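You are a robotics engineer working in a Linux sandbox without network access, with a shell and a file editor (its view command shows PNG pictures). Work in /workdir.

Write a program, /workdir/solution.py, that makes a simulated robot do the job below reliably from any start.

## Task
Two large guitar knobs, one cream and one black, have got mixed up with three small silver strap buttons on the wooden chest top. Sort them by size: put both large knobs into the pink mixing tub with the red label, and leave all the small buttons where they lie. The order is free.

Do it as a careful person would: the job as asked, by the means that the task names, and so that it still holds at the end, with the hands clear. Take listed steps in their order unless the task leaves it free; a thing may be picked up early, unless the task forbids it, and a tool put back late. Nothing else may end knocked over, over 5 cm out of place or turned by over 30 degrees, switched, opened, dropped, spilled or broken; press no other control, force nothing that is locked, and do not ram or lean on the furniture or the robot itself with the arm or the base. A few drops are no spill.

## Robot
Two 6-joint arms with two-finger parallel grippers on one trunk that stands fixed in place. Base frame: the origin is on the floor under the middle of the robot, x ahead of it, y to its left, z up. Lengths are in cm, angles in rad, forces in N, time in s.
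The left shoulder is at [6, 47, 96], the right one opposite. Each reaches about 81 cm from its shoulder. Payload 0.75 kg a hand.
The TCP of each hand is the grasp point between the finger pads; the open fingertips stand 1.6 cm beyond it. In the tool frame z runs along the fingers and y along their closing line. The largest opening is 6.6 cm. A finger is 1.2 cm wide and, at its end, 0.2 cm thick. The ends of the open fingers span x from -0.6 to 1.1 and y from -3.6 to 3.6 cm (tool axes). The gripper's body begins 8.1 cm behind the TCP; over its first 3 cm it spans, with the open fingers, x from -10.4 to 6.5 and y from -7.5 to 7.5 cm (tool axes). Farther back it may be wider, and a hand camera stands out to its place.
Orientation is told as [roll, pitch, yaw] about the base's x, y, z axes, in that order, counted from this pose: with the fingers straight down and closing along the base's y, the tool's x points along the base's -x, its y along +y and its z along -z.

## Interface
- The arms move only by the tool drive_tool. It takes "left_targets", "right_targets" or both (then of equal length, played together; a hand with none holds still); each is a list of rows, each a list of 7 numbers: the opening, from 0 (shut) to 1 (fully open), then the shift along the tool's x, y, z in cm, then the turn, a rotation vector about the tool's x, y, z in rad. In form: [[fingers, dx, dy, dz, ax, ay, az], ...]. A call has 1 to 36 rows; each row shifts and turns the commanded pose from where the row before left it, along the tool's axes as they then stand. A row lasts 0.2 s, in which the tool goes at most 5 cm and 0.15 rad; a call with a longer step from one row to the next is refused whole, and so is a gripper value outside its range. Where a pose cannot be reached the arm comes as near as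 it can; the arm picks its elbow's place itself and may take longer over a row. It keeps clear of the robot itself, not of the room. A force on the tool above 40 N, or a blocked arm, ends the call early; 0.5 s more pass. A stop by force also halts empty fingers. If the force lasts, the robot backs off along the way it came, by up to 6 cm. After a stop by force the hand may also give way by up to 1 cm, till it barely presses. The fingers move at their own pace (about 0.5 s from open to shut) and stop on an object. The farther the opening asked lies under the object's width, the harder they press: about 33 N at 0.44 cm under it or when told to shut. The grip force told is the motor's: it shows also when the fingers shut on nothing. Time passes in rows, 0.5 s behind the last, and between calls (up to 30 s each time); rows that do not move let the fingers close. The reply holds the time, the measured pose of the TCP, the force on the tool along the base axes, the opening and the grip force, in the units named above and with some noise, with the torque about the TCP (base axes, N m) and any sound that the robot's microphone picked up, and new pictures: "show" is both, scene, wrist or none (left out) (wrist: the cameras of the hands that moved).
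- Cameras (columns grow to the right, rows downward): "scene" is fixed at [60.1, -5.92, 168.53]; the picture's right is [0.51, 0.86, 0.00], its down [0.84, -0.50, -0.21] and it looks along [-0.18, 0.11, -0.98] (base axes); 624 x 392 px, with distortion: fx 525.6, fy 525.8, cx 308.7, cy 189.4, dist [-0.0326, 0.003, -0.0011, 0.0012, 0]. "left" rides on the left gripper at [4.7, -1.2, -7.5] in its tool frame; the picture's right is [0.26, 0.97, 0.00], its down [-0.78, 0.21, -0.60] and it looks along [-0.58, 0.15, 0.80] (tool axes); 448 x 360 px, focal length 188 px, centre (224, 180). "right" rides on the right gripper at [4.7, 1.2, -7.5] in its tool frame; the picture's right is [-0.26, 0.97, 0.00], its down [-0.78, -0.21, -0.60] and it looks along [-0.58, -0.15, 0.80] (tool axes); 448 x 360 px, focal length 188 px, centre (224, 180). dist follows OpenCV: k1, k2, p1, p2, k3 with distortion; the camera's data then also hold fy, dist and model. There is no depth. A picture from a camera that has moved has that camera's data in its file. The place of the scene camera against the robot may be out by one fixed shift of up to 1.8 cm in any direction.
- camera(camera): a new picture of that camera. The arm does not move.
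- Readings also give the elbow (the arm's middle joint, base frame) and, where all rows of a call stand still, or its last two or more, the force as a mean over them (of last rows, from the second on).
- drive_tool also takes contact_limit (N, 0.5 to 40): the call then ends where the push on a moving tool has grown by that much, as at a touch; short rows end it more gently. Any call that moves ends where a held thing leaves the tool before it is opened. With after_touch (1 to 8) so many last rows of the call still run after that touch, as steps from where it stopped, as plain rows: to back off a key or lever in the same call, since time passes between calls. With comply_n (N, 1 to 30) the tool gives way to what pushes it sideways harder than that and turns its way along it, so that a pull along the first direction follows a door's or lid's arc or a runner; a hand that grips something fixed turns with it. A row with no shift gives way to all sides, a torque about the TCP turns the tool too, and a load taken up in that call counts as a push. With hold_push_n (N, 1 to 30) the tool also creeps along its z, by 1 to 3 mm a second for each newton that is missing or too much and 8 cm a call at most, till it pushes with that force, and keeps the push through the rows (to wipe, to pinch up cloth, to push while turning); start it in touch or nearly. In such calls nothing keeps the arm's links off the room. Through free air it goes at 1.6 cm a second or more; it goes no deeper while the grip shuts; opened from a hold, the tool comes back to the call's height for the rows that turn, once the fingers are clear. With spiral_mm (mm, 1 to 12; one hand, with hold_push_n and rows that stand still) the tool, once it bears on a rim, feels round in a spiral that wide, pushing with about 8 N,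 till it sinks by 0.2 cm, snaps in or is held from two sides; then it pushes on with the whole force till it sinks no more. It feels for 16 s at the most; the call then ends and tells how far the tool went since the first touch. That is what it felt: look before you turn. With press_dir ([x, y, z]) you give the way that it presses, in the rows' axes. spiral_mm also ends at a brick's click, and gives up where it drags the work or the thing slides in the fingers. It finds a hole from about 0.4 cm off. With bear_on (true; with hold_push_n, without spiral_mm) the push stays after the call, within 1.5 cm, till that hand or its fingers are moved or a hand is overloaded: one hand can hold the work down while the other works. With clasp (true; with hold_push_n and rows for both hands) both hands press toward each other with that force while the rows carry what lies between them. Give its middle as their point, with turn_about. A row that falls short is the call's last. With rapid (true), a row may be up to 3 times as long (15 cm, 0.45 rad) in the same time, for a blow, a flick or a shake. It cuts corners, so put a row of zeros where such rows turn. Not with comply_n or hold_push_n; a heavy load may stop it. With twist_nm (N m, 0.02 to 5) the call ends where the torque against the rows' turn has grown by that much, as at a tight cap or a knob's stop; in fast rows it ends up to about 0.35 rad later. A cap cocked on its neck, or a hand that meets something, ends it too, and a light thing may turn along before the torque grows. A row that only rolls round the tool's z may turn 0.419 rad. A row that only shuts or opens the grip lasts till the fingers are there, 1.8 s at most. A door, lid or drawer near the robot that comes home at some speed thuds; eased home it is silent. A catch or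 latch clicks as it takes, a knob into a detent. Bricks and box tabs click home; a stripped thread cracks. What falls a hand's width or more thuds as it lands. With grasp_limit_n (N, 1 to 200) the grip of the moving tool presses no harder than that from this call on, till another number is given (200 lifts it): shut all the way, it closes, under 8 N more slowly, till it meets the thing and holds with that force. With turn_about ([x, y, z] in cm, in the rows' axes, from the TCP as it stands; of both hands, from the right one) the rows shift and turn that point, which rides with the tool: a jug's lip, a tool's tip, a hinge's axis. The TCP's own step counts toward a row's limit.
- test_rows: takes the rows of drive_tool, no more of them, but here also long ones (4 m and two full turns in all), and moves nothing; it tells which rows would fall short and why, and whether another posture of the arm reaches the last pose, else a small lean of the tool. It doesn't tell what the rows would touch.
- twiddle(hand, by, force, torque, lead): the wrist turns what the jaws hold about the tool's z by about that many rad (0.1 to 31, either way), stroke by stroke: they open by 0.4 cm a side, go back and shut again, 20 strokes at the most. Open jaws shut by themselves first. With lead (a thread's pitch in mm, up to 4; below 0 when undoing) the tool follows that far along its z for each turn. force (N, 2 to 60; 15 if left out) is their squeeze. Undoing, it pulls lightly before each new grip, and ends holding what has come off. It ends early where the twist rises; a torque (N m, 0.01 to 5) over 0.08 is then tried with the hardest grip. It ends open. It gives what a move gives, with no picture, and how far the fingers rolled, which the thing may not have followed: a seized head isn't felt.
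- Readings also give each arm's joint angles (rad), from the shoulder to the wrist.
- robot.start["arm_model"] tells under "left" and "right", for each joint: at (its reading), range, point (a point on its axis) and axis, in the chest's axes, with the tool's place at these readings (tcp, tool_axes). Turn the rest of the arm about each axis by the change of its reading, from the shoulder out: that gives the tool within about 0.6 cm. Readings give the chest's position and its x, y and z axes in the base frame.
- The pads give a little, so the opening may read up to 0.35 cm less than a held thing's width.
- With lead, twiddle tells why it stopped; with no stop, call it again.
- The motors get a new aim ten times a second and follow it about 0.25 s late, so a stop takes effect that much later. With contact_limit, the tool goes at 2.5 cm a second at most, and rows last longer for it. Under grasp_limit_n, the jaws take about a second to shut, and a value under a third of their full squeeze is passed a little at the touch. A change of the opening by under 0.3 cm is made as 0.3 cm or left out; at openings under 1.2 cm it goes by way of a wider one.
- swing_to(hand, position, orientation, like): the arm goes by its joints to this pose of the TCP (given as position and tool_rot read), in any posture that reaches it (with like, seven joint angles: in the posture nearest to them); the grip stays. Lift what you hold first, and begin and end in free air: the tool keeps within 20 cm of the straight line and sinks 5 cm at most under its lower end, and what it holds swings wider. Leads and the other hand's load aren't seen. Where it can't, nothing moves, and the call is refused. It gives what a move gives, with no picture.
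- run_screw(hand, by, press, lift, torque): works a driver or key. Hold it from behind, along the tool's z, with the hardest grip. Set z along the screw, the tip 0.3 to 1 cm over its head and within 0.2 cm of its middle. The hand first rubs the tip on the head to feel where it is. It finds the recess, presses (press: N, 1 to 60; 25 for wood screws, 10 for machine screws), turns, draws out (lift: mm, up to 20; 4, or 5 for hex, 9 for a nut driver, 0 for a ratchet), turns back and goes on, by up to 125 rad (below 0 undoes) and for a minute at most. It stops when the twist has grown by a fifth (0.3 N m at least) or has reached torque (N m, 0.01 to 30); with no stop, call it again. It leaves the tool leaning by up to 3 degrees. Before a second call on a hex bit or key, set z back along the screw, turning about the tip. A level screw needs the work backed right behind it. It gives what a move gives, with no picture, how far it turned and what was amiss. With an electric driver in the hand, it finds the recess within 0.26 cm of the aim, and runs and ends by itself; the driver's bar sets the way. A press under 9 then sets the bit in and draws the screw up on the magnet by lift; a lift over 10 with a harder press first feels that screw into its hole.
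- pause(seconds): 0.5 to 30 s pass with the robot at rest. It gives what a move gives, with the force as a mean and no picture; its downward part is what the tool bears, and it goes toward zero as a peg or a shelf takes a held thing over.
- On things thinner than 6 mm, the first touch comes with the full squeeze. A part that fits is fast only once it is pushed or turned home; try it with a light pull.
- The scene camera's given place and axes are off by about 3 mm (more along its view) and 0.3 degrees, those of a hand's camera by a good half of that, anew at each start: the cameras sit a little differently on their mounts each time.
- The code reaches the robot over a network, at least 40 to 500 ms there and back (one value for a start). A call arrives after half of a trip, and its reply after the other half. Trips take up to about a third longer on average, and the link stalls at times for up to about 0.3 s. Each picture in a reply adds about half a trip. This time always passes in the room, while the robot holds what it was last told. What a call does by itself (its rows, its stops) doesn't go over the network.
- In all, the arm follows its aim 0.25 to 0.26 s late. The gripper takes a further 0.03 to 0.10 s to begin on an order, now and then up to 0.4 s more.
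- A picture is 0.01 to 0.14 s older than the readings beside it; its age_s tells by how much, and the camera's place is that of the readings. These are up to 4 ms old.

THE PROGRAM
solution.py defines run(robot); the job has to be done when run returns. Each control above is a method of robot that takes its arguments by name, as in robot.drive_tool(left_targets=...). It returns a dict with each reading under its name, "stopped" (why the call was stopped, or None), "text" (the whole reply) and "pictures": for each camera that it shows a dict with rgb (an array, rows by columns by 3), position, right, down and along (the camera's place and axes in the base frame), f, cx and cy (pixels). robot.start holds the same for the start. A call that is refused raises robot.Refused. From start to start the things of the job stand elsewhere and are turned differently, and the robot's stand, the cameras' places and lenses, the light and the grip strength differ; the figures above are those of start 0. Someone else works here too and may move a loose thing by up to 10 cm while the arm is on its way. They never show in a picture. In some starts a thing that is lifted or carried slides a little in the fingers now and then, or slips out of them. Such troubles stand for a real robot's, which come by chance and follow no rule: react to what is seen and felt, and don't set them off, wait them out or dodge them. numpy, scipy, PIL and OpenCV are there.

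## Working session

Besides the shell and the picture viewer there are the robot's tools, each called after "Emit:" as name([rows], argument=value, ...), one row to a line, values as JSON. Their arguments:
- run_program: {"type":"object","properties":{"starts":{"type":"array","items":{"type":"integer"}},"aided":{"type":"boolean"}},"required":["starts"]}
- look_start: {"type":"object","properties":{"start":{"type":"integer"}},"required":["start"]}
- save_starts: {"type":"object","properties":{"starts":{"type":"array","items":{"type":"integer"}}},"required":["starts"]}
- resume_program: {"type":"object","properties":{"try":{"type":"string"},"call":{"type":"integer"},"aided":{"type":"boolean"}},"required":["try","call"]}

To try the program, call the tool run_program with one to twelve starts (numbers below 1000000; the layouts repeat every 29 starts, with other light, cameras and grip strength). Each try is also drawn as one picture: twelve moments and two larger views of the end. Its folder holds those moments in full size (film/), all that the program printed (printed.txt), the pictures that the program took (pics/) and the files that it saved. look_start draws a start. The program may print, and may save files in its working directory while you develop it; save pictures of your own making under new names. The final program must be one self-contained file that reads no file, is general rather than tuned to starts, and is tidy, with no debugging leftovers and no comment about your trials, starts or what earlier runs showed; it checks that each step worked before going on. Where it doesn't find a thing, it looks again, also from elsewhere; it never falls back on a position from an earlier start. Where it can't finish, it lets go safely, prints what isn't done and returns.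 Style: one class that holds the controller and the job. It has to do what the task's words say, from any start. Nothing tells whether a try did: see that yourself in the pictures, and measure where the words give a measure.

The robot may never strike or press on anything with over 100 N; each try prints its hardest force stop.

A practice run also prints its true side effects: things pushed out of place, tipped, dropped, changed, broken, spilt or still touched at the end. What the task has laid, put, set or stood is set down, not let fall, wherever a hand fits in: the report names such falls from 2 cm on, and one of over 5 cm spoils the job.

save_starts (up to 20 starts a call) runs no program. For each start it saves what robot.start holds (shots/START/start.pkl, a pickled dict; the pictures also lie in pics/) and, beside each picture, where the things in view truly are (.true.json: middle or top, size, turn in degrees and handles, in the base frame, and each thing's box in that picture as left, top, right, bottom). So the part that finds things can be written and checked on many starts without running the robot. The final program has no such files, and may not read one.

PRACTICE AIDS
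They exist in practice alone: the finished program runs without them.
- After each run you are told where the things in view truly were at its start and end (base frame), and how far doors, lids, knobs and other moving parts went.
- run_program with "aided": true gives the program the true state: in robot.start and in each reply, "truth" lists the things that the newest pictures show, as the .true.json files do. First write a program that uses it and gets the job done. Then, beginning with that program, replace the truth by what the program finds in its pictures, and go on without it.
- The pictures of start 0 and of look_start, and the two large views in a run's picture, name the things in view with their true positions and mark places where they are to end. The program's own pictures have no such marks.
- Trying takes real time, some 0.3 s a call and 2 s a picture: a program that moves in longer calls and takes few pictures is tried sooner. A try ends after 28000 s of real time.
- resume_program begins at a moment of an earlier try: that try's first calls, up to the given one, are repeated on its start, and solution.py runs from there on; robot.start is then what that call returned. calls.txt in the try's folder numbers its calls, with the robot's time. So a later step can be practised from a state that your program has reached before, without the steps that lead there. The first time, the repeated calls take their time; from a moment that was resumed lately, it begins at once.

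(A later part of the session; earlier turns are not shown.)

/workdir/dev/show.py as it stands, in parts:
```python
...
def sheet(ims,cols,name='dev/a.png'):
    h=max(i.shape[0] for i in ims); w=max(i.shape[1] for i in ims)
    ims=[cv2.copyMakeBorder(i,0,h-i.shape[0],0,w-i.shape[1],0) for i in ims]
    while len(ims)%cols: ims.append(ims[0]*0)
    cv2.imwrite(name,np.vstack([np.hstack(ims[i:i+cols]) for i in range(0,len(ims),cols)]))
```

View /workdir/dev/a.png

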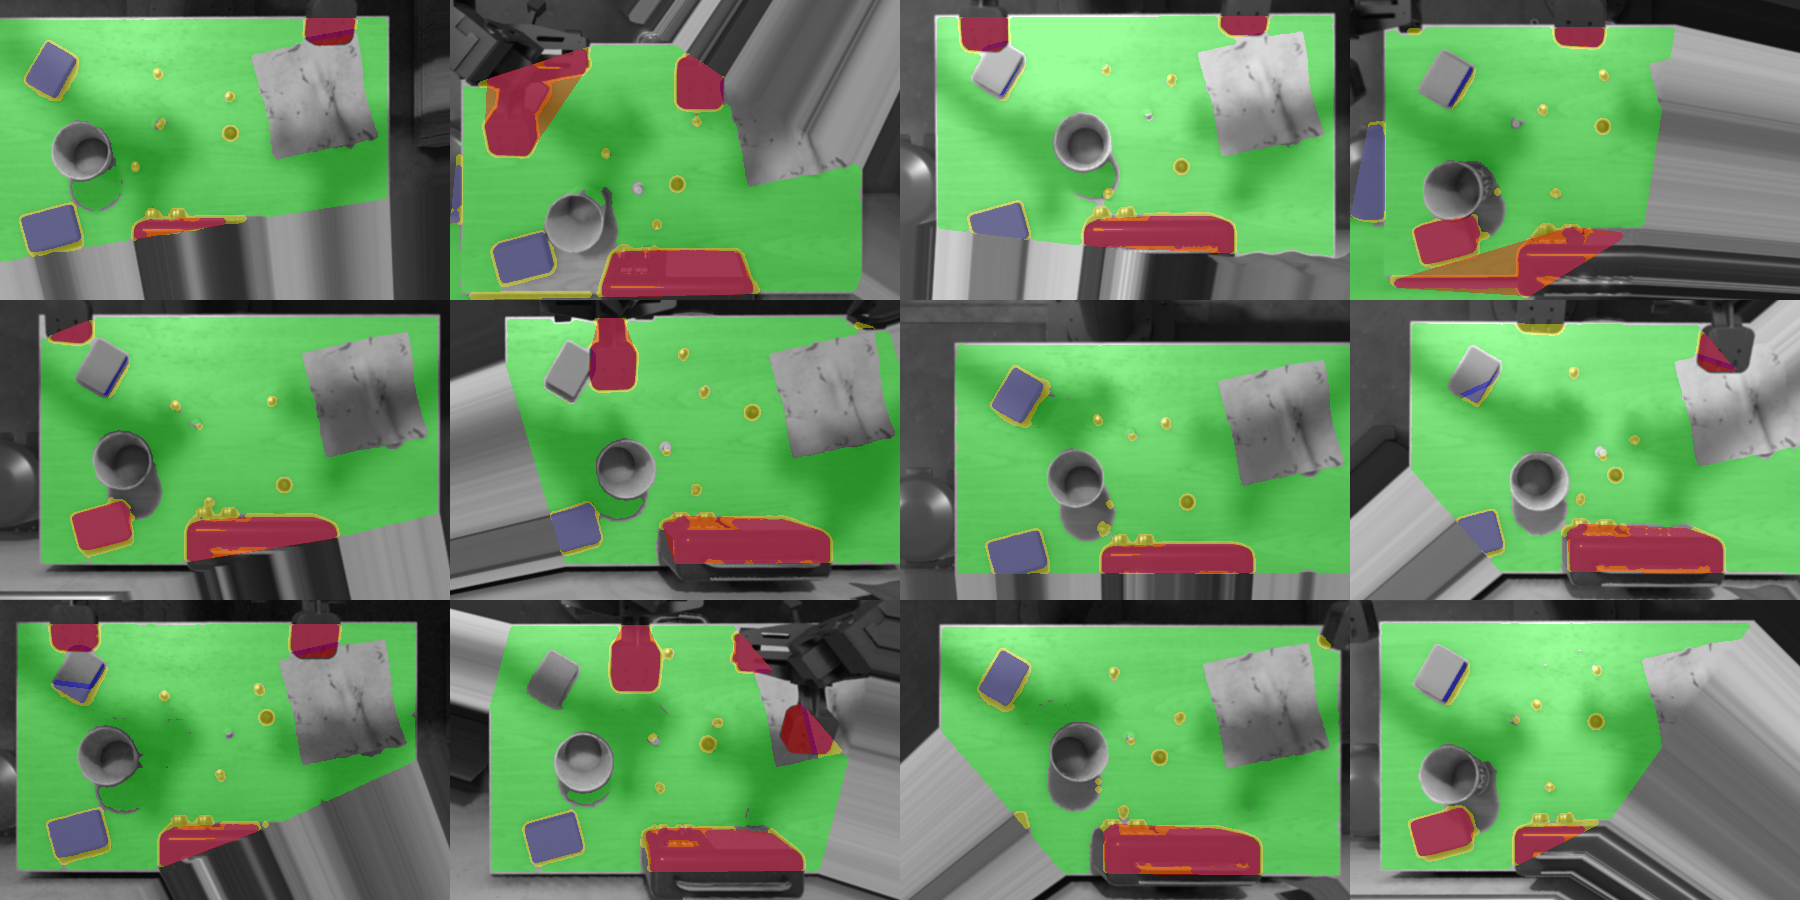

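```bash
cd /workdir; ls; ls dev runs; cat dev/p1.py
```

```text
dev
pics
runs
shots
solution.py
start0
dev:
a.png
base.py
cstat.py
geo.py
gmap.py
kin.py
m0.png
m1.png
m2.png
ml.png
mont.py
mr.png
p1.py
show.py
t_scene.py
tab.py
tab2.py

runs:
003_start0
004_start0
005_start0
006_start20
006_start6
"""Put the two large guitar knobs into the pink tub and leave the strap buttons alone.

The scene camera maps the chest top; each hand then homes in with its own camera, since
the arm's readings are too rough for so small a thing. A knob that the hand at the tub
can't reach is first set down between the arms by the other hand.
Lengths are in cm, angles in rad. A hand's "tip" is the point between its fingertips.
"""
from types import SimpleNamespace

import cv2
import numpy as np
from scipy import ndimage
from scipy.spatial.transform import Rotation

HANDS = ("left", "right")
KNOBS = ("cream", "black")
UP = np.array([0.0, 0.0, 1.0])

# The things of the job.
TOP = 75.0
TOP_MIDDLE, TOP_HALF = (52.0, 5.0), (30.0, 45.0)   # the stretch in front of the robot that is mapped
KNOB_RADIUS, KNOB_HEIGHT = 1.3, 1.5
TUB_HEIGHT, TUB_MOUTH, TUB_FOOT = 11.5, 4.85, 3.6
RIM = TOP + TUB_HEIGHT
LOW_HEIGHT, PAD_HEIGHT, TALL_HEIGHT = 1.5, 3.0, 20.0

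# The hand, in tool axes.
FINGERS_DOWN = np.diag([-1.0, 1.0, -1.0])
TIP_BEYOND_TCP = 1.6
FULL_OPENING = 6.6
# Sections of a finger: z from the tip, half width, inner and outer face from the pad.
FINGER = np.array([[0.0, 0.55, 0.0, 0.2], [-1.6, 0.95, 0.15, 0.8], [-3.6, 1.55, 0.35, 1.8],
                   [-5.6, 2.3, 0.55, 2.6], [-7.3, 2.9, 0.7, 2.8], [-9.0, 2.0, 0.7, 2.8]])
# Boxes of the hand's body, from the tip: rail, hand camera, camera block, wrist.
BODY = [((-1.8, 1.8), (-7.7, 7.7), (-12.3, -8.9)), ((4.2, 6.3), (-2.3, 2.3), (-10.7, -8.6)),
        ((-10.6, -6.2), (-2.3, 2.3), (-15.0, -10.4)), ((-3.5, 3.5), (-3.0, 3.0), (-23.0, -12.3))]

LONGEST_REACH = 59.0   # shoulder to wrist; a straighter elbow makes the force reading useless
APPROACH_OPENING = 4.5
GRIP_FORCE = 8.0       # the knob is a cone, and a hard squeeze drives it out of the fingers
CRUISE = RIM + 3.5


# ---------------------------------------------------------------- seeing

def project(picture, points):
    """Pixel places of points in the base frame."""
    offset = np.asarray(points, float) - picture["position"]
    depth = np.maximum(offset @ picture["along"], 0.05)
    x, y = offset @ picture["right"] / depth, offset @ picture["down"] / depth
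    if picture.get("dist") is not None:
        k1, k2, p1, p2, k3 = picture["dist"]
        r2 = np.minimum(x * x + y * y, 1.0)
        gain = 1 + r2 * (k1 + r2 * (k2 + r2 * k3))
        x, y = (x * gain + 2 * p1 * x * y + p2 * (r2 + 2 * x * x),
                y * gain + 2 * p2 * x * y + p1 * (r2 + 2 * y * y))
    return np.stack([picture["cx"] + picture["f"] * x,
                     picture["cy"] + picture.get("fy", picture["f"]) * y], -1)


def top_view(picture, centre, half, cell, height):
    """The picture as a map of a level plane, in colour measures that shadows hardly change.

    light: log brightness; warm: red against blue; green: green against both, which is
    about zero for wood, a little above for the cream knob and far below for the tub.
    """
    half = np.broadcast_to(half, 2)
    axes = [centre[i] + np.arange(-half[i], half[i], cell) for i in (0, 1)]
    xy = np.stack(np.meshgrid(*axes, indexing="ij"), -1)
    pixels = project(picture, np.dstack([xy, np.full(xy.shape[:2], height)])).astype(np.float32)
    rgb = cv2.GaussianBlur(np.asarray(picture["rgb"], np.float32), (0, 0), 0.7)
    free = picture.get("free", np.ones(rgb.shape[:2], np.uint8))
    red, green, blue = np.moveaxis(np.log(6 + cv2.remap(
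        rgb, pixels, None, cv2.INTER_LINEAR, borderMode=cv2.BORDER_REPLICATE)), -1, 0)
    return SimpleNamespace(
        xy=xy, cell=cell, height=height, eye=np.asarray(picture["position"], float),
        seen=cv2.remap(free, pixels, None, cv2.INTER_NEAREST) > 0,
        light=(red + green + blue) / 3, warm=red - blue, green=green - 0.56 * red - 0.44 * blue)


def disc(view, radius):
    """A round kernel of that radius on the view's grid."""
    n = int(round(radius / view.cell))
    return (np.hypot(*np.mgrid[-n:n + 1, -n:n + 1]) <= n + 0.3).astype(np.uint8)


def grown(view, mask, radius):
    return cv2.dilate(mask.astype(np.uint8), disc(view, radius)) > 0


def opened(view, mask, radius):
    """The parts of the mask in which a disc of that radius fits."""
    return cv2.morphologyEx(mask.astype(np.uint8), cv2.MORPH_OPEN, disc(view, radius)) > 0


def patch_areas(view, mask):
    """For each cell, the area of the connected patch of the mask that it belongs to."""
    labels, _ = ndimage.label(mask)
    return np.bincount(labels.ravel())[labels] * view.cell ** 2 * mask


def distance_to(view, point):
    return np.linalg.norm(view.xy - point[:2], axis=-1)


def masked_mean(values, mask, kernel):
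    """Means of the masked values under the kernel, and the share of it that they fill."""
    kernel = kernel.astype(np.float32) / kernel.sum()
    total, share = (cv2.filter2D(a.astype(np.float32), -1, kernel, borderType=cv2.BORDER_CONSTANT)
                    for a in (values * mask, mask))
    return total / np.maximum(share, 1e-3), share


def hulls(mask):
    """The mask with each of its patches filled out to its convex hull."""
    filled = np.zeros(mask.shape, np.uint8)
    for outline in cv2.findContours(mask.astype(np.uint8), cv2.RETR_EXTERNAL, cv2.CHAIN_APPROX_SIMPLE)[0]:
        cv2.fillConvexPoly(filled, cv2.convexHull(outline), 1)
    return filled > 0


def against_wood(view):
    """The colour measures less those of the wood in the view."""
    wood = view.seen & (abs(view.green) < 0.08) & (view.warm > 0.15)
    if wood.sum() < 50:
        wood = np.ones_like(wood)
    wood &= view.light >= np.percentile(view.light[wood], 30)
    return [a - np.median(a[wood]) for a in (view.light, view.warm, view.green)]


def find_knob(view, kind, where):
    """The knob, if it lies where the mask allows, else None.

    A knob is a patch of its size that differs from what lies round it on all sides:
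    the cream one is greener, the black one darker and less warm.
    """
    light, warm, green = against_wood(view)
    if kind == "cream":
        measure, least = green, 0.025
        other = (abs(green) > 0.085) | (light + 1.5 * warm < -1.0)
    else:
        measure, least = -light - np.clip(warm, -0.5, 0.3), 0.7
        other = measure > 1.1
    other = patch_areas(view, opened(view, other & view.seen, 0.2)) > 12
    ground = view.seen & ~grown(view, other, 0.3)

    inside, share = masked_mean(measure, ground, disc(view, 0.9))
    n = int(2.4 / view.cell)
    dx, dy = np.mgrid[-n:n + 1, -n:n + 1] * view.cell
    sector = np.floor(np.arctan2(dy, dx) / (np.pi / 4)) % 8
    ring = abs(np.hypot(dx, dy) - 2.05) < 0.35
    means, shares = np.array([masked_mean(measure, ground, ring & (sector == k))
                              for k in range(8)]).swapaxes(0, 1)
    around = np.sort(np.where(shares > 0.5, means, -np.inf), axis=0)
    usable = (share > 0.7) & np.isfinite(around[-4]) & where
    score = np.where(usable, inside - around[-2], 0.0)

    smooth, _ = masked_mean(measure, ground, disc(view, 0.2))
    for _ in range(3):
        peak = np.unravel_index(score.argmax(), score.shape)
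        if score[peak] < least:
            break
        gap = distance_to(view, view.xy[peak])
        level = (inside[peak] + np.median(measure[ground & (abs(gap - 2.05) < 0.35)])) / 2
        patch = ndimage.binary_fill_holes(ground & (gap < 2.3) & (smooth > level))
        areas = patch_areas(view, opened(view, patch, 0.3))
        if 3.0 < areas.max() < 13.0:
            return SimpleNamespace(
                place=np.append(view.xy[areas == areas.max()].mean(0), view.height),
                area=areas.max(), score=score[peak])
        score[gap < 2.3] = 0.0
    return None


def find_tub(view):
    """The middle of the tub's mouth, from the circle that bounds its pink inside, or None."""
    pink = view.seen & (view.green < -0.13) & (view.green + 0.56 * view.warm < 0.08) & (view.warm < 0.9)
    pink = ndimage.binary_fill_holes(opened(view, pink, 0.3))
    pink = patch_areas(view, pink) > 6
    edge = pink & ~ndimage.binary_erosion(pink, border_value=1) & ~grown(view, ~view.seen, 0.2)
    points = view.xy[edge]
    if len(points) * view.cell < 8:
        return None

    votes, _ = masked_mean(edge * 1.0, np.ones_like(edge), disc(view, 0.3))
    kernel = disc(view, TUB_MOUTH + 0.5).astype(np.float32)
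    n = len(kernel) // 2
    radii = np.hypot(*np.mgrid[-n:n + 1, -n:n + 1]) * view.cell
    votes, _ = masked_mean(votes, np.ones_like(edge), abs(radii - TUB_MOUTH) < 0.5)
    filled, share = masked_mean(pink * 1.0, view.seen, disc(view, TUB_MOUTH - 0.6))
    centre = view.xy[np.unravel_index((votes * filled).argmax(), votes.shape)]
    radius = TUB_MOUTH
    for band in (1.0, 0.6, 0.4, 0.25, 0.25):
        arc = points[abs(np.linalg.norm(points - centre, axis=1) - radius) < band]
        if len(arc) * view.cell < 8:
            return None
        fit = np.linalg.lstsq(np.c_[2 * arc, np.ones(len(arc))], (arc ** 2).sum(1), rcond=None)[0]
        centre, radius = fit[:2], np.sqrt(fit[2] + fit[:2] @ fit[:2])
    bearings = np.unique(np.floor(np.degrees(np.arctan2(*(arc - centre).T)) / 10))
    within = view.seen & (distance_to(view, centre) < radius - 0.4)
    if abs(radius / TUB_MOUTH - 1) > 0.2 or len(bearings) < 14 or pink[within].mean() < 0.7:
        return None
    # The circle's size tells how far off the mouth really is.
    seen_at = np.append(centre, view.height)
    return SimpleNamespace(place=seen_at, scaled=view.eye + (seen_at - view.eye) * TUB_MOUTH / radius, radius=radius, n=len(bearings))


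def map_top(picture):
    """The tub, the knobs and what a hand has to keep clear of, from the scene camera."""
    view = top_view(picture, TOP_MIDDLE, TOP_HALF, 0.2, TOP + 0.4)
    light, warm, green = against_wood(view)
    dark = (light + 1.5 * warm < -0.9) | ((warm < -0.2) & (light < -0.25))
    foreign = view.seen & (dark | (abs(green) > 0.085))
    # Things have sharp outlines; the sheen on the wood and most shadows are soft.
    sharp = sum(ndimage.gaussian_gradient_magnitude(a, 1.0) for a in (light, warm)) > 0.075
    areas = patch_areas(view, opened(view, view.seen & ~foreign & ~sharp, 0.6))
    bare = areas == areas.max()
    top = hulls(bare)

    tub = find_tub(top_view(picture, TOP_MIDDLE, TOP_HALF, 0.2, RIM))
    if tub is not None:
        for z in np.linspace(TOP, RIM, 7):
            scale = (view.eye[2] - view.height) / (view.eye[2] - z)
            middle = view.eye + (tub.place - view.eye) * scale
            top &= distance_to(view, middle) > (tub_radius(z) + 0.6) * scale

    large = patch_areas(view, opened(view, top & foreign, 0.6)) > 14
    cloth = hulls(large & (patch_areas(view, large & (green > 0.085) & (warm < 0.5)) > 14))
    tall = hulls(patch_areas(view, large & dark & (warm > -0.75)) > 14)
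    small = top & ~bare & (foreign | grown(view, sharp, 0.2))
    low = opened(view, small, 0.6) & ~grown(view, cloth, 1.0)
    knobs = {kind: find_knob(view, kind, top & ~tall) for kind in KNOBS}
    return SimpleNamespace(
        view=view, tub=tub, knobs={k: v for k, v in knobs.items() if v is not None},
        top=top, bare=bare, low=low, pads=large & ~cloth, tall=tall)


def tub_radius(z):
    return np.interp(z, [TOP, RIM], [TUB_FOOT, TUB_MOUTH])
```

```bash
cd /workdir; cat dev/base.py; cat dev/kin.py; cat dev/geo.py dev/show.py dev/t_scene.py; cat solution.py
```

```text
import numpy as np, pickle, cv2
from scipy.spatial.transform import Rotation as Rot
DOWN=np.diag([-1.,1.,-1.])
def rot_of(rpy): return Rot.from_euler('xyz',rpy).as_matrix()@DOWN
def rpy_of(R): return Rot.from_matrix(R@DOWN.T).as_euler('xyz')
SH={'left':np.array([6,47.,96]),'right':np.array([6,-47.,96])}
def lean_rot(hand,p,lean,roll=0.):
    h=np.arctan2(p[1]-SH[hand][1],p[0]-SH[hand][0])
    return Rot.from_euler('z',h).as_matrix()@Rot.from_euler('y',-lean).as_matrix()@Rot.from_euler('z',roll).as_matrix()@DOWN
class X:
    def __init__(s,robot):
        s.r=robot; s.last=robot.start; s.log=[]
        s.cmd={h:s.pose(h) for h in SH}; s.grip={h:1. for h in SH}
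        s.keep('start',robot.start)
    def keep(s,tag,r):
        s.last=r; s.log.append((tag,dict(r),{h:(c[0].copy(),c[1].copy()) for h,c in s.cmd.items()}))
    def save(s): pickle.dump(s.log,open('log.pkl','wb'))
    def pose(s,h): return np.array(s.last[h+'_position']),rot_of(s.last[h+'_tool_rot'])
    def go(s,h,p=None,R=None,grip=None,step=3.,turn=.12,hold=0,tag='',**k):
        p0,R0=s.pose(h); p=p0 if p is None else np.array(p,float); R=R0 if R is None else R
        if grip is not None: s.grip[h]=grip
        rv=Rot.from_matrix(R0.T@R).as_rotvec()
        n=max(1,int(np.ceil(max(np.linalg.norm(p-p0)/step,np.linalg.norm(rv)/turn))))
        rows=[];Rc=R0
        for i in range(n):
            rows.append([s.grip[h],*(Rc.T@(p-p0)/n),*(rv/n)]); Rc=Rc@Rot.from_rotvec(rv/n).as_matrix()
        rows+=[[s.grip[h],0,0,0,0,0,0]]*hold
        rows=[[float(v) for v in r] for r in rows]
        s.cmd[h]=(p,R)
        for i in range(0,len(rows),36):
            r=s.r.drive_tool(**{h+'_targets':rows[i:i+36]},**k)
            s.keep(tag,r)
        pm,Rm=s.pose(h)
        print(tag,h,'t',r['t'],'cmd',p.round(2),'err',(pm-p).round(2),'rerr',np.degrees(Rot.from_matrix(Rm@R.T).as_rotvec()).round(1),'F',r[h+'_wrist_force'],'w',r[h+'_gripper_width'],r[h+'_gripper_force'],'q',r[h+'_joint angles'],r['stopped'],[l for l in r['text'].split('\n') if not l.startswith(('left_','right_','chest','t:')) and 'joints allow' not in l])
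        return r
    def cam(s,c,tag=''):
        r=s.r.camera(camera=c); s.log.append((tag,dict(r),dict(s.cmd))); return r

def true(r,name):
    return np.array([t for t in r['truth'] if t['name']==name][0]['centre'])
def need_lean(h,p,D=58.):
    for l in np.arange(0,1.2,.01):
        R=lean_rot(h,p,l)
        if np.linalg.norm(p-20*R[:,2]-SH[h])<=D: return l
UPPER,FORE,HAND,KINK=30.594,30.0,20.0,0.1974
TOOL=np.array([[0,0,1.],[0,1,0],[-1,0,0]])
def fk(h,q):
    a=q[1]+KINK; b=q[1]+q[2]
    r=UPPER*np.sin(a)+FORE*np.sin(b); z=UPPER*np.cos(a)+FORE*np.cos(b)
    R=(Rot.from_euler('ZY',[q[0],b-np.pi/2])*Rot.from_euler('XYX',q[3:])).as_matrix()@TOOL
    return SH[h]+[r*np.cos(q[0]),r*np.sin(q[0]),z]+HAND*R[:,2],R
def ik(h,p,R):
    d=p-HAND*R[:,2]-SH[h]; r=np.hypot(d[0],d[1]); psi=np.arctan2(d[1],d[0])
    bend=np.arccos(np.clip((d@d-UPPER**2-FORE**2)/(2*UPPER*FORE),-1,1))
    a=np.arctan2(r,d[2])-np.arctan2(FORE*np.sin(bend),UPPER+FORE*np.cos(bend))
    w=Rot.from_euler('ZY',[psi,a+bend-np.pi/2]).inv()*Rot.from_matrix(R@TOOL.T)
    return np.array([psi,a-KINK,bend+KINK,*w.as_euler('XYX')])
def qread(h,r):
    q=np.delete(r[h+'_joint angles'],2)
    return q*([-1,1,1,-1,1,-1] if h=='left' else 1)
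def att(h,p,lean,off,flip):
    hd=np.arctan2(p[1]-SH[h][1],p[0]-SH[h][0])
    return Rot.from_euler('ZYZ',[hd+off,-lean,np.pi*flip]).as_matrix()@DOWN
import numpy as np,cv2
def project(pic,P):
    P=np.asarray(P,float); d=P-pic['position']
    z=d@pic['along']; x=d@pic['right']/z; y=d@pic['down']/z
    if 'dist' in pic:
        k1,k2,p1,p2,k3=pic['dist']; r2=x*x+y*y; g=1+k1*r2+k2*r2**2+k3*r2**3
        x,y=x*g+2*p1*x*y+p2*(r2+2*x*x), y*g+p1*(r2+2*y*y)+2*p2*x*y
    return np.stack([pic['cx']+pic['f']*x,pic['cy']+pic.get('fy',pic['f'])*y],-1)
import sys,pickle,cv2,numpy as np
def sheet(ims,cols,name='dev/a.png'):
    h=max(i.shape[0] for i in ims); w=max(i.shape[1] for i in ims)
    ims=[cv2.copyMakeBorder(i,0,h-i.shape[0],0,w-i.shape[1],0) for i in ims]
    while len(ims)%cols: ims.append(ims[0]*0)
    cv2.imwrite(name,np.vstack([np.hstack(ims[i:i+cols]) for i in range(0,len(ims),cols)]))
import sys,json,pickle,time,glob,os;sys.path.insert(0,'dev')
from show import *
exec(open(sys.argv[1]).read())
out=[];S=[]
ids=sorted(int(os.path.basename(p)) for p in glob.glob('shots/*'))
showids=[int(a) for a in sys.argv[2:]]
for i in ids:
    d=pickle.load(open(f'shots/{i}/start.pkl','rb')); pic=d['pictures']['scene']
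    T={t['name']:np.array(t['centre']) for t in json.load(open(f'shots/{i}/pics/000_scene.true.json'))['things']}
    t0=time.time(); m=map_top(pic); dt=time.time()-t0
    s=f'{i} {dt:.2f} '
    e=None
    for k in KNOBS:
        if k in m.knobs:
            e=(m.knobs[k].place-T[k+' volume knob'])[:2]; s+=f' {k} {e.round(1)} a{m.knobs[k].area:.1f} s{m.knobs[k].score:.3f}'
        else: s+=f' {k} NONE'
    s+=' tub NONE' if m.tub is None else f" tub {((m.tub.place-T['stained mixing tub'])[:2]-e).round(2)} r{m.tub.radius:.2f} n{m.tub.n}"
    for k in KNOBS:
        if k in m.knobs:
            f=find_knob(m.view,k,m.top&~m.tall&(distance_to(m.view,m.knobs[k].place)>3))
            if f: s+=f' FALSE {k} {f.place.round(1)} {f.score:.3f} {f.area:.1f}'
            if np.linalg.norm((m.knobs[k].place-T[k+' volume knob'])[:2])>2.5: s+=' WRONG'
    S.append([m.knobs[k].score if k in m.knobs else 0 for k in KNOBS])
    if any(w in s for w in ('FALSE','WRONG','NONE')): print(s)
    if i in showids:
        im=cv2.cvtColor(np.clip(np.exp(m.view.light),0,255).astype('uint8'),8)
        for mask,c in ((m.bare,(0,255,0)),(m.low,(0,255,255)),(m.pads,(255,0,0)),(m.tall,(0,0,255))): im[mask]=im[mask]*.6+np.array(c)*.4
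        out.append(im)
if out: sheet(out,4)
print(len(S),np.min(S,0),np.median(S,0))
import numpy as np, pickle, cv2
from scipy.spatial.transform import Rotation as Rot
DOWN=np.diag([-1.,1.,-1.])
def rot_of(rpy): return Rot.from_euler('xyz',rpy).as_matrix()@DOWN
def rpy_of(R): return Rot.from_matrix(R@DOWN.T).as_euler('xyz')
SH={'left':np.array([6,47.,96]),'right':np.array([6,-47.,96])}
def lean_rot(hand,p,lean,roll=0.):
    h=np.arctan2(p[1]-SH[hand][1],p[0]-SH[hand][0])
    return Rot.from_euler('z',h).as_matrix()@Rot.from_euler('y',-lean).as_matrix()@Rot.from_euler('z',roll).as_matrix()@DOWN
class X:
    def __init__(s,robot):
        s.r=robot; s.last=robot.start; s.log=[]
        s.cmd={h:s.pose(h) for h in SH}; s.grip={h:1. for h in SH}
        s.keep('start',robot.start)
    def keep(s,tag,r):
        s.last=r; s.log.append((tag,dict(r),{h:(c[0].copy(),c[1].copy()) for h,c in s.cmd.items()}))
    def save(s): pickle.dump(s.log,open('log.pkl','wb'))
    def pose(s,h): return np.array(s.last[h+'_position']),rot_of(s.last[h+'_tool_rot'])
    def go(s,h,p=None,R=None,grip=None,step=3.,turn=.12,hold=0,tag='',**k):
        p0,R0=s.pose(h); p=p0 if p is None else np.array(p,float); R=R0 if R is None else R
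        if grip is not None: s.grip[h]=grip
        rv=Rot.from_matrix(R0.T@R).as_rotvec()
        n=max(1,int(np.ceil(max(np.linalg.norm(p-p0)/step,np.linalg.norm(rv)/turn))))
        rows=[];Rc=R0
        for i in range(n):
            rows.append([s.grip[h],*(Rc.T@(p-p0)/n),*(rv/n)]); Rc=Rc@Rot.from_rotvec(rv/n).as_matrix()
        rows+=[[s.grip[h],0,0,0,0,0,0]]*hold
        rows=[[float(v) for v in r] for r in rows]
        s.cmd[h]=(p,R)
        for i in range(0,len(rows),36):
            r=s.r.drive_tool(**{h+'_targets':rows[i:i+36]},**k)
            s.keep(tag,r)
        pm,Rm=s.pose(h)
        print(tag,h,'t',r['t'],'cmd',p.round(2),'err',(pm-p).round(2),'rerr',np.degrees(Rot.from_matrix(Rm@R.T).as_rotvec()).round(1),'F',r[h+'_wrist_force'],'w',r[h+'_gripper_width'],r[h+'_gripper_force'],'q',r[h+'_joint angles'],r['stopped'],[l for l in r['text'].split('\n') if not l.startswith(('left_','right_','chest','t:')) and 'joints allow' not in l])
        return r
    def cam(s,c,tag=''):
        r=s.r.camera(camera=c); s.log.append((tag,dict(r),dict(s.cmd))); return r

def true(r,name):
    return np.array([t for t in r['truth'] if t['name']==name][0]['centre'])
def need_lean(h,p,D=58.):
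    for l in np.arange(0,1.2,.01):
        R=lean_rot(h,p,l)
        if np.linalg.norm(p-20*R[:,2]-SH[h])<=D: return l
UPPER,FORE,HAND,KINK=30.594,30.0,20.0,0.1974
TOOL=np.array([[0,0,1.],[0,1,0],[-1,0,0]])
def fk(h,q):
    a=q[1]+KINK; b=q[1]+q[2]
    r=UPPER*np.sin(a)+FORE*np.sin(b); z=UPPER*np.cos(a)+FORE*np.cos(b)
    R=(Rot.from_euler('ZY',[q[0],b-np.pi/2])*Rot.from_euler('XYX',q[3:])).as_matrix()@TOOL
    return SH[h]+[r*np.cos(q[0]),r*np.sin(q[0]),z]+HAND*R[:,2],R
def ik(h,p,R):
    d=p-HAND*R[:,2]-SH[h]; r=np.hypot(d[0],d[1]); psi=np.arctan2(d[1],d[0])
    bend=np.arccos(np.clip((d@d-UPPER**2-FORE**2)/(2*UPPER*FORE),-1,1))
    a=np.arctan2(r,d[2])-np.arctan2(FORE*np.sin(bend),UPPER+FORE*np.cos(bend))
    w=Rot.from_euler('ZY',[psi,a+bend-np.pi/2]).inv()*Rot.from_matrix(R@TOOL.T)
    return np.array([psi,a-KINK,bend+KINK,*w.as_euler('XYX')])
def qread(h,r):
    q=np.delete(r[h+'_joint angles'],2)
    return q*([-1,1,1,-1,1,-1] if h=='left' else 1)
def att(h,p,lean,off,flip):
    hd=np.arctan2(p[1]-SH[h][1],p[0]-SH[h][0])
    return Rot.from_euler('ZYZ',[hd+off,-lean,np.pi*flip]).as_matrix()@DOWN
def play(x,h,qs,tag,grip=1.,hold=0,**k):
    p0,R0=x.cmd[h]; rows=[]
    for q in qs:
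        p,R=fk(h,q); rows.append([grip,*map(float,R0.T@(p-p0)),*map(float,Rot.from_matrix(R0.T@R).as_rotvec())]); p0,R0=p,R
    rows+=[[grip,0,0,0,0,0,0]]*hold
    x.cmd[h]=(p0,R0)
    for i in range(0,len(rows),36):
        r=x.r.drive_tool(**{h+'_targets':rows[i:i+36]},**(k if i+36>=len(rows) else {})); x.keep(tag,r)
        ex=[l for l in r['text'].split('\n') if not l.startswith(('left_','right_','chest','t:')) and 'joints allow' not in l]
        if ex: print(ex)
    return r
def jgo(x,h,p,R,tag,**k):
    q0=ik(h,*x.cmd[h]); q1=ik(h,np.array(p,float),R); m0=qread(h,x.last)
    n=1
    while True:
        qs=[q0+(q1-q0)*(i+1)/n for i in range(n)]; P=[fk(h,q) for q in [q0]+qs]
        if all(np.linalg.norm(a[0]-b[0])<3 and Rot.from_matrix(a[1].T@b[1]).magnitude()<.14 for a,b in zip(P,P[1:])): break
        n+=1
    r=play(x,h,qs,tag,**k); m=qread(h,r)
    print(h[0],tag,'dq',((m-m0)*1000).round().astype(int),'lag',((q1-m)*1000).round().astype(int),'perr',(x.pose(h)[0]-p).round(2),'F',r[h+'_wrist_force'],'q',m.round(2))
def run(robot):
    x=X(robot)
    for h,s in (('left',1),('right',-1)):
        p=np.array([36,s*42,104.]); jgo(x,h,p,att(h,p,.5,0,0),'park')
    x.cam('scene','survey')
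    tub=true(robot.start,'stained mixing tub')
    for h,s,name in (('left',1,'black volume knob'),('right',-1,'stained mixing tub')):
        k=true(robot.start,name); off=-.3*s
        t=np.array([k[0],k[1],93.]); l=need_lean(h,t)+.03; R=att(h,t,l,off,1)
        p=np.array([36,s*42,104.]); jgo(x,h,p,att(h,p,.5,off,1),'roll')
        jgo(x,h,t,R,'go',show='wrist')
        rad=np.array([*(t-SH[h])[:2],0]); rad/=np.linalg.norm(rad); tan=np.cross([0,0,1],rad)
        for d in ([0,0,4],[0,0,0],-3*rad,[0,0,0],3*tan,[0,0,0],-3*tan,[0,0,0]):
            jgo(x,h,t+d,R,'wig',hold=1)
        for z in ([86,83,80,78.5] if h=='left' else [90,88]):
            jgo(x,h,[t[0],t[1],z],R,'down',hold=1,show='wrist',grip=.68 if h=='left' else .3)
        jgo(x,h,t+[0,0,2],R,'up',show='wrist')
        jgo(x,h,p,att(h,p,.5,off,1),'back')
    x.save()
```

View /workdir/start0/pics/000_scene.png

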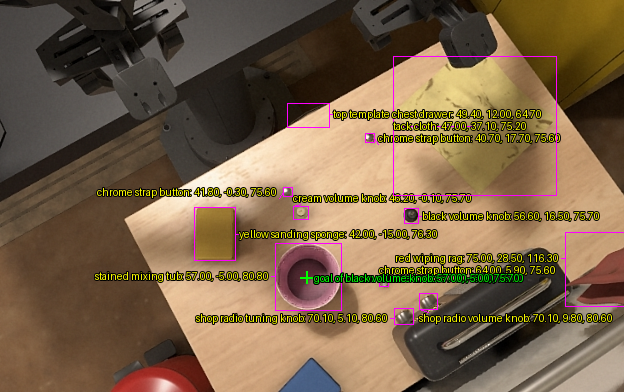

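```bash
cd /workdir; ls runs/006_start6/pics | head -50; python3 - <<'E'
import pickle,sys,cv2
sys.path.insert(0,'dev')
from show import *
ims=[]
for run in ('006_start6','006_start20'):
    L=pickle.load(open(f'runs/{run}/log.pkl','rb'))
    for tag,r,c in L:
        for k,p in (r.get('pictures') or {}).items():
            if k!='scene' and tag in('go','down'):
                ims.append(cv2.cvtColor(p['rgb'],cv2.COLOR_RGB2BGR))
print(len(ims))
sheet(ims,4)
E
```

```text
000_left.json
000_left.png
000_right.json
000_right.png
000_scene.json
000_scene.png
004_scene.json
004_scene.png
006_left.json
006_left.png
017_left.json
017_left.png
018_left.json
018_left.png
020_left.json
020_left.png
021_left.json
021_left.png
022_left.json
022_left.png
026_right.json
026_right.png
037_right.json
037_right.png
038_right.json
038_right.png
040_right.json
040_right.png
16
```

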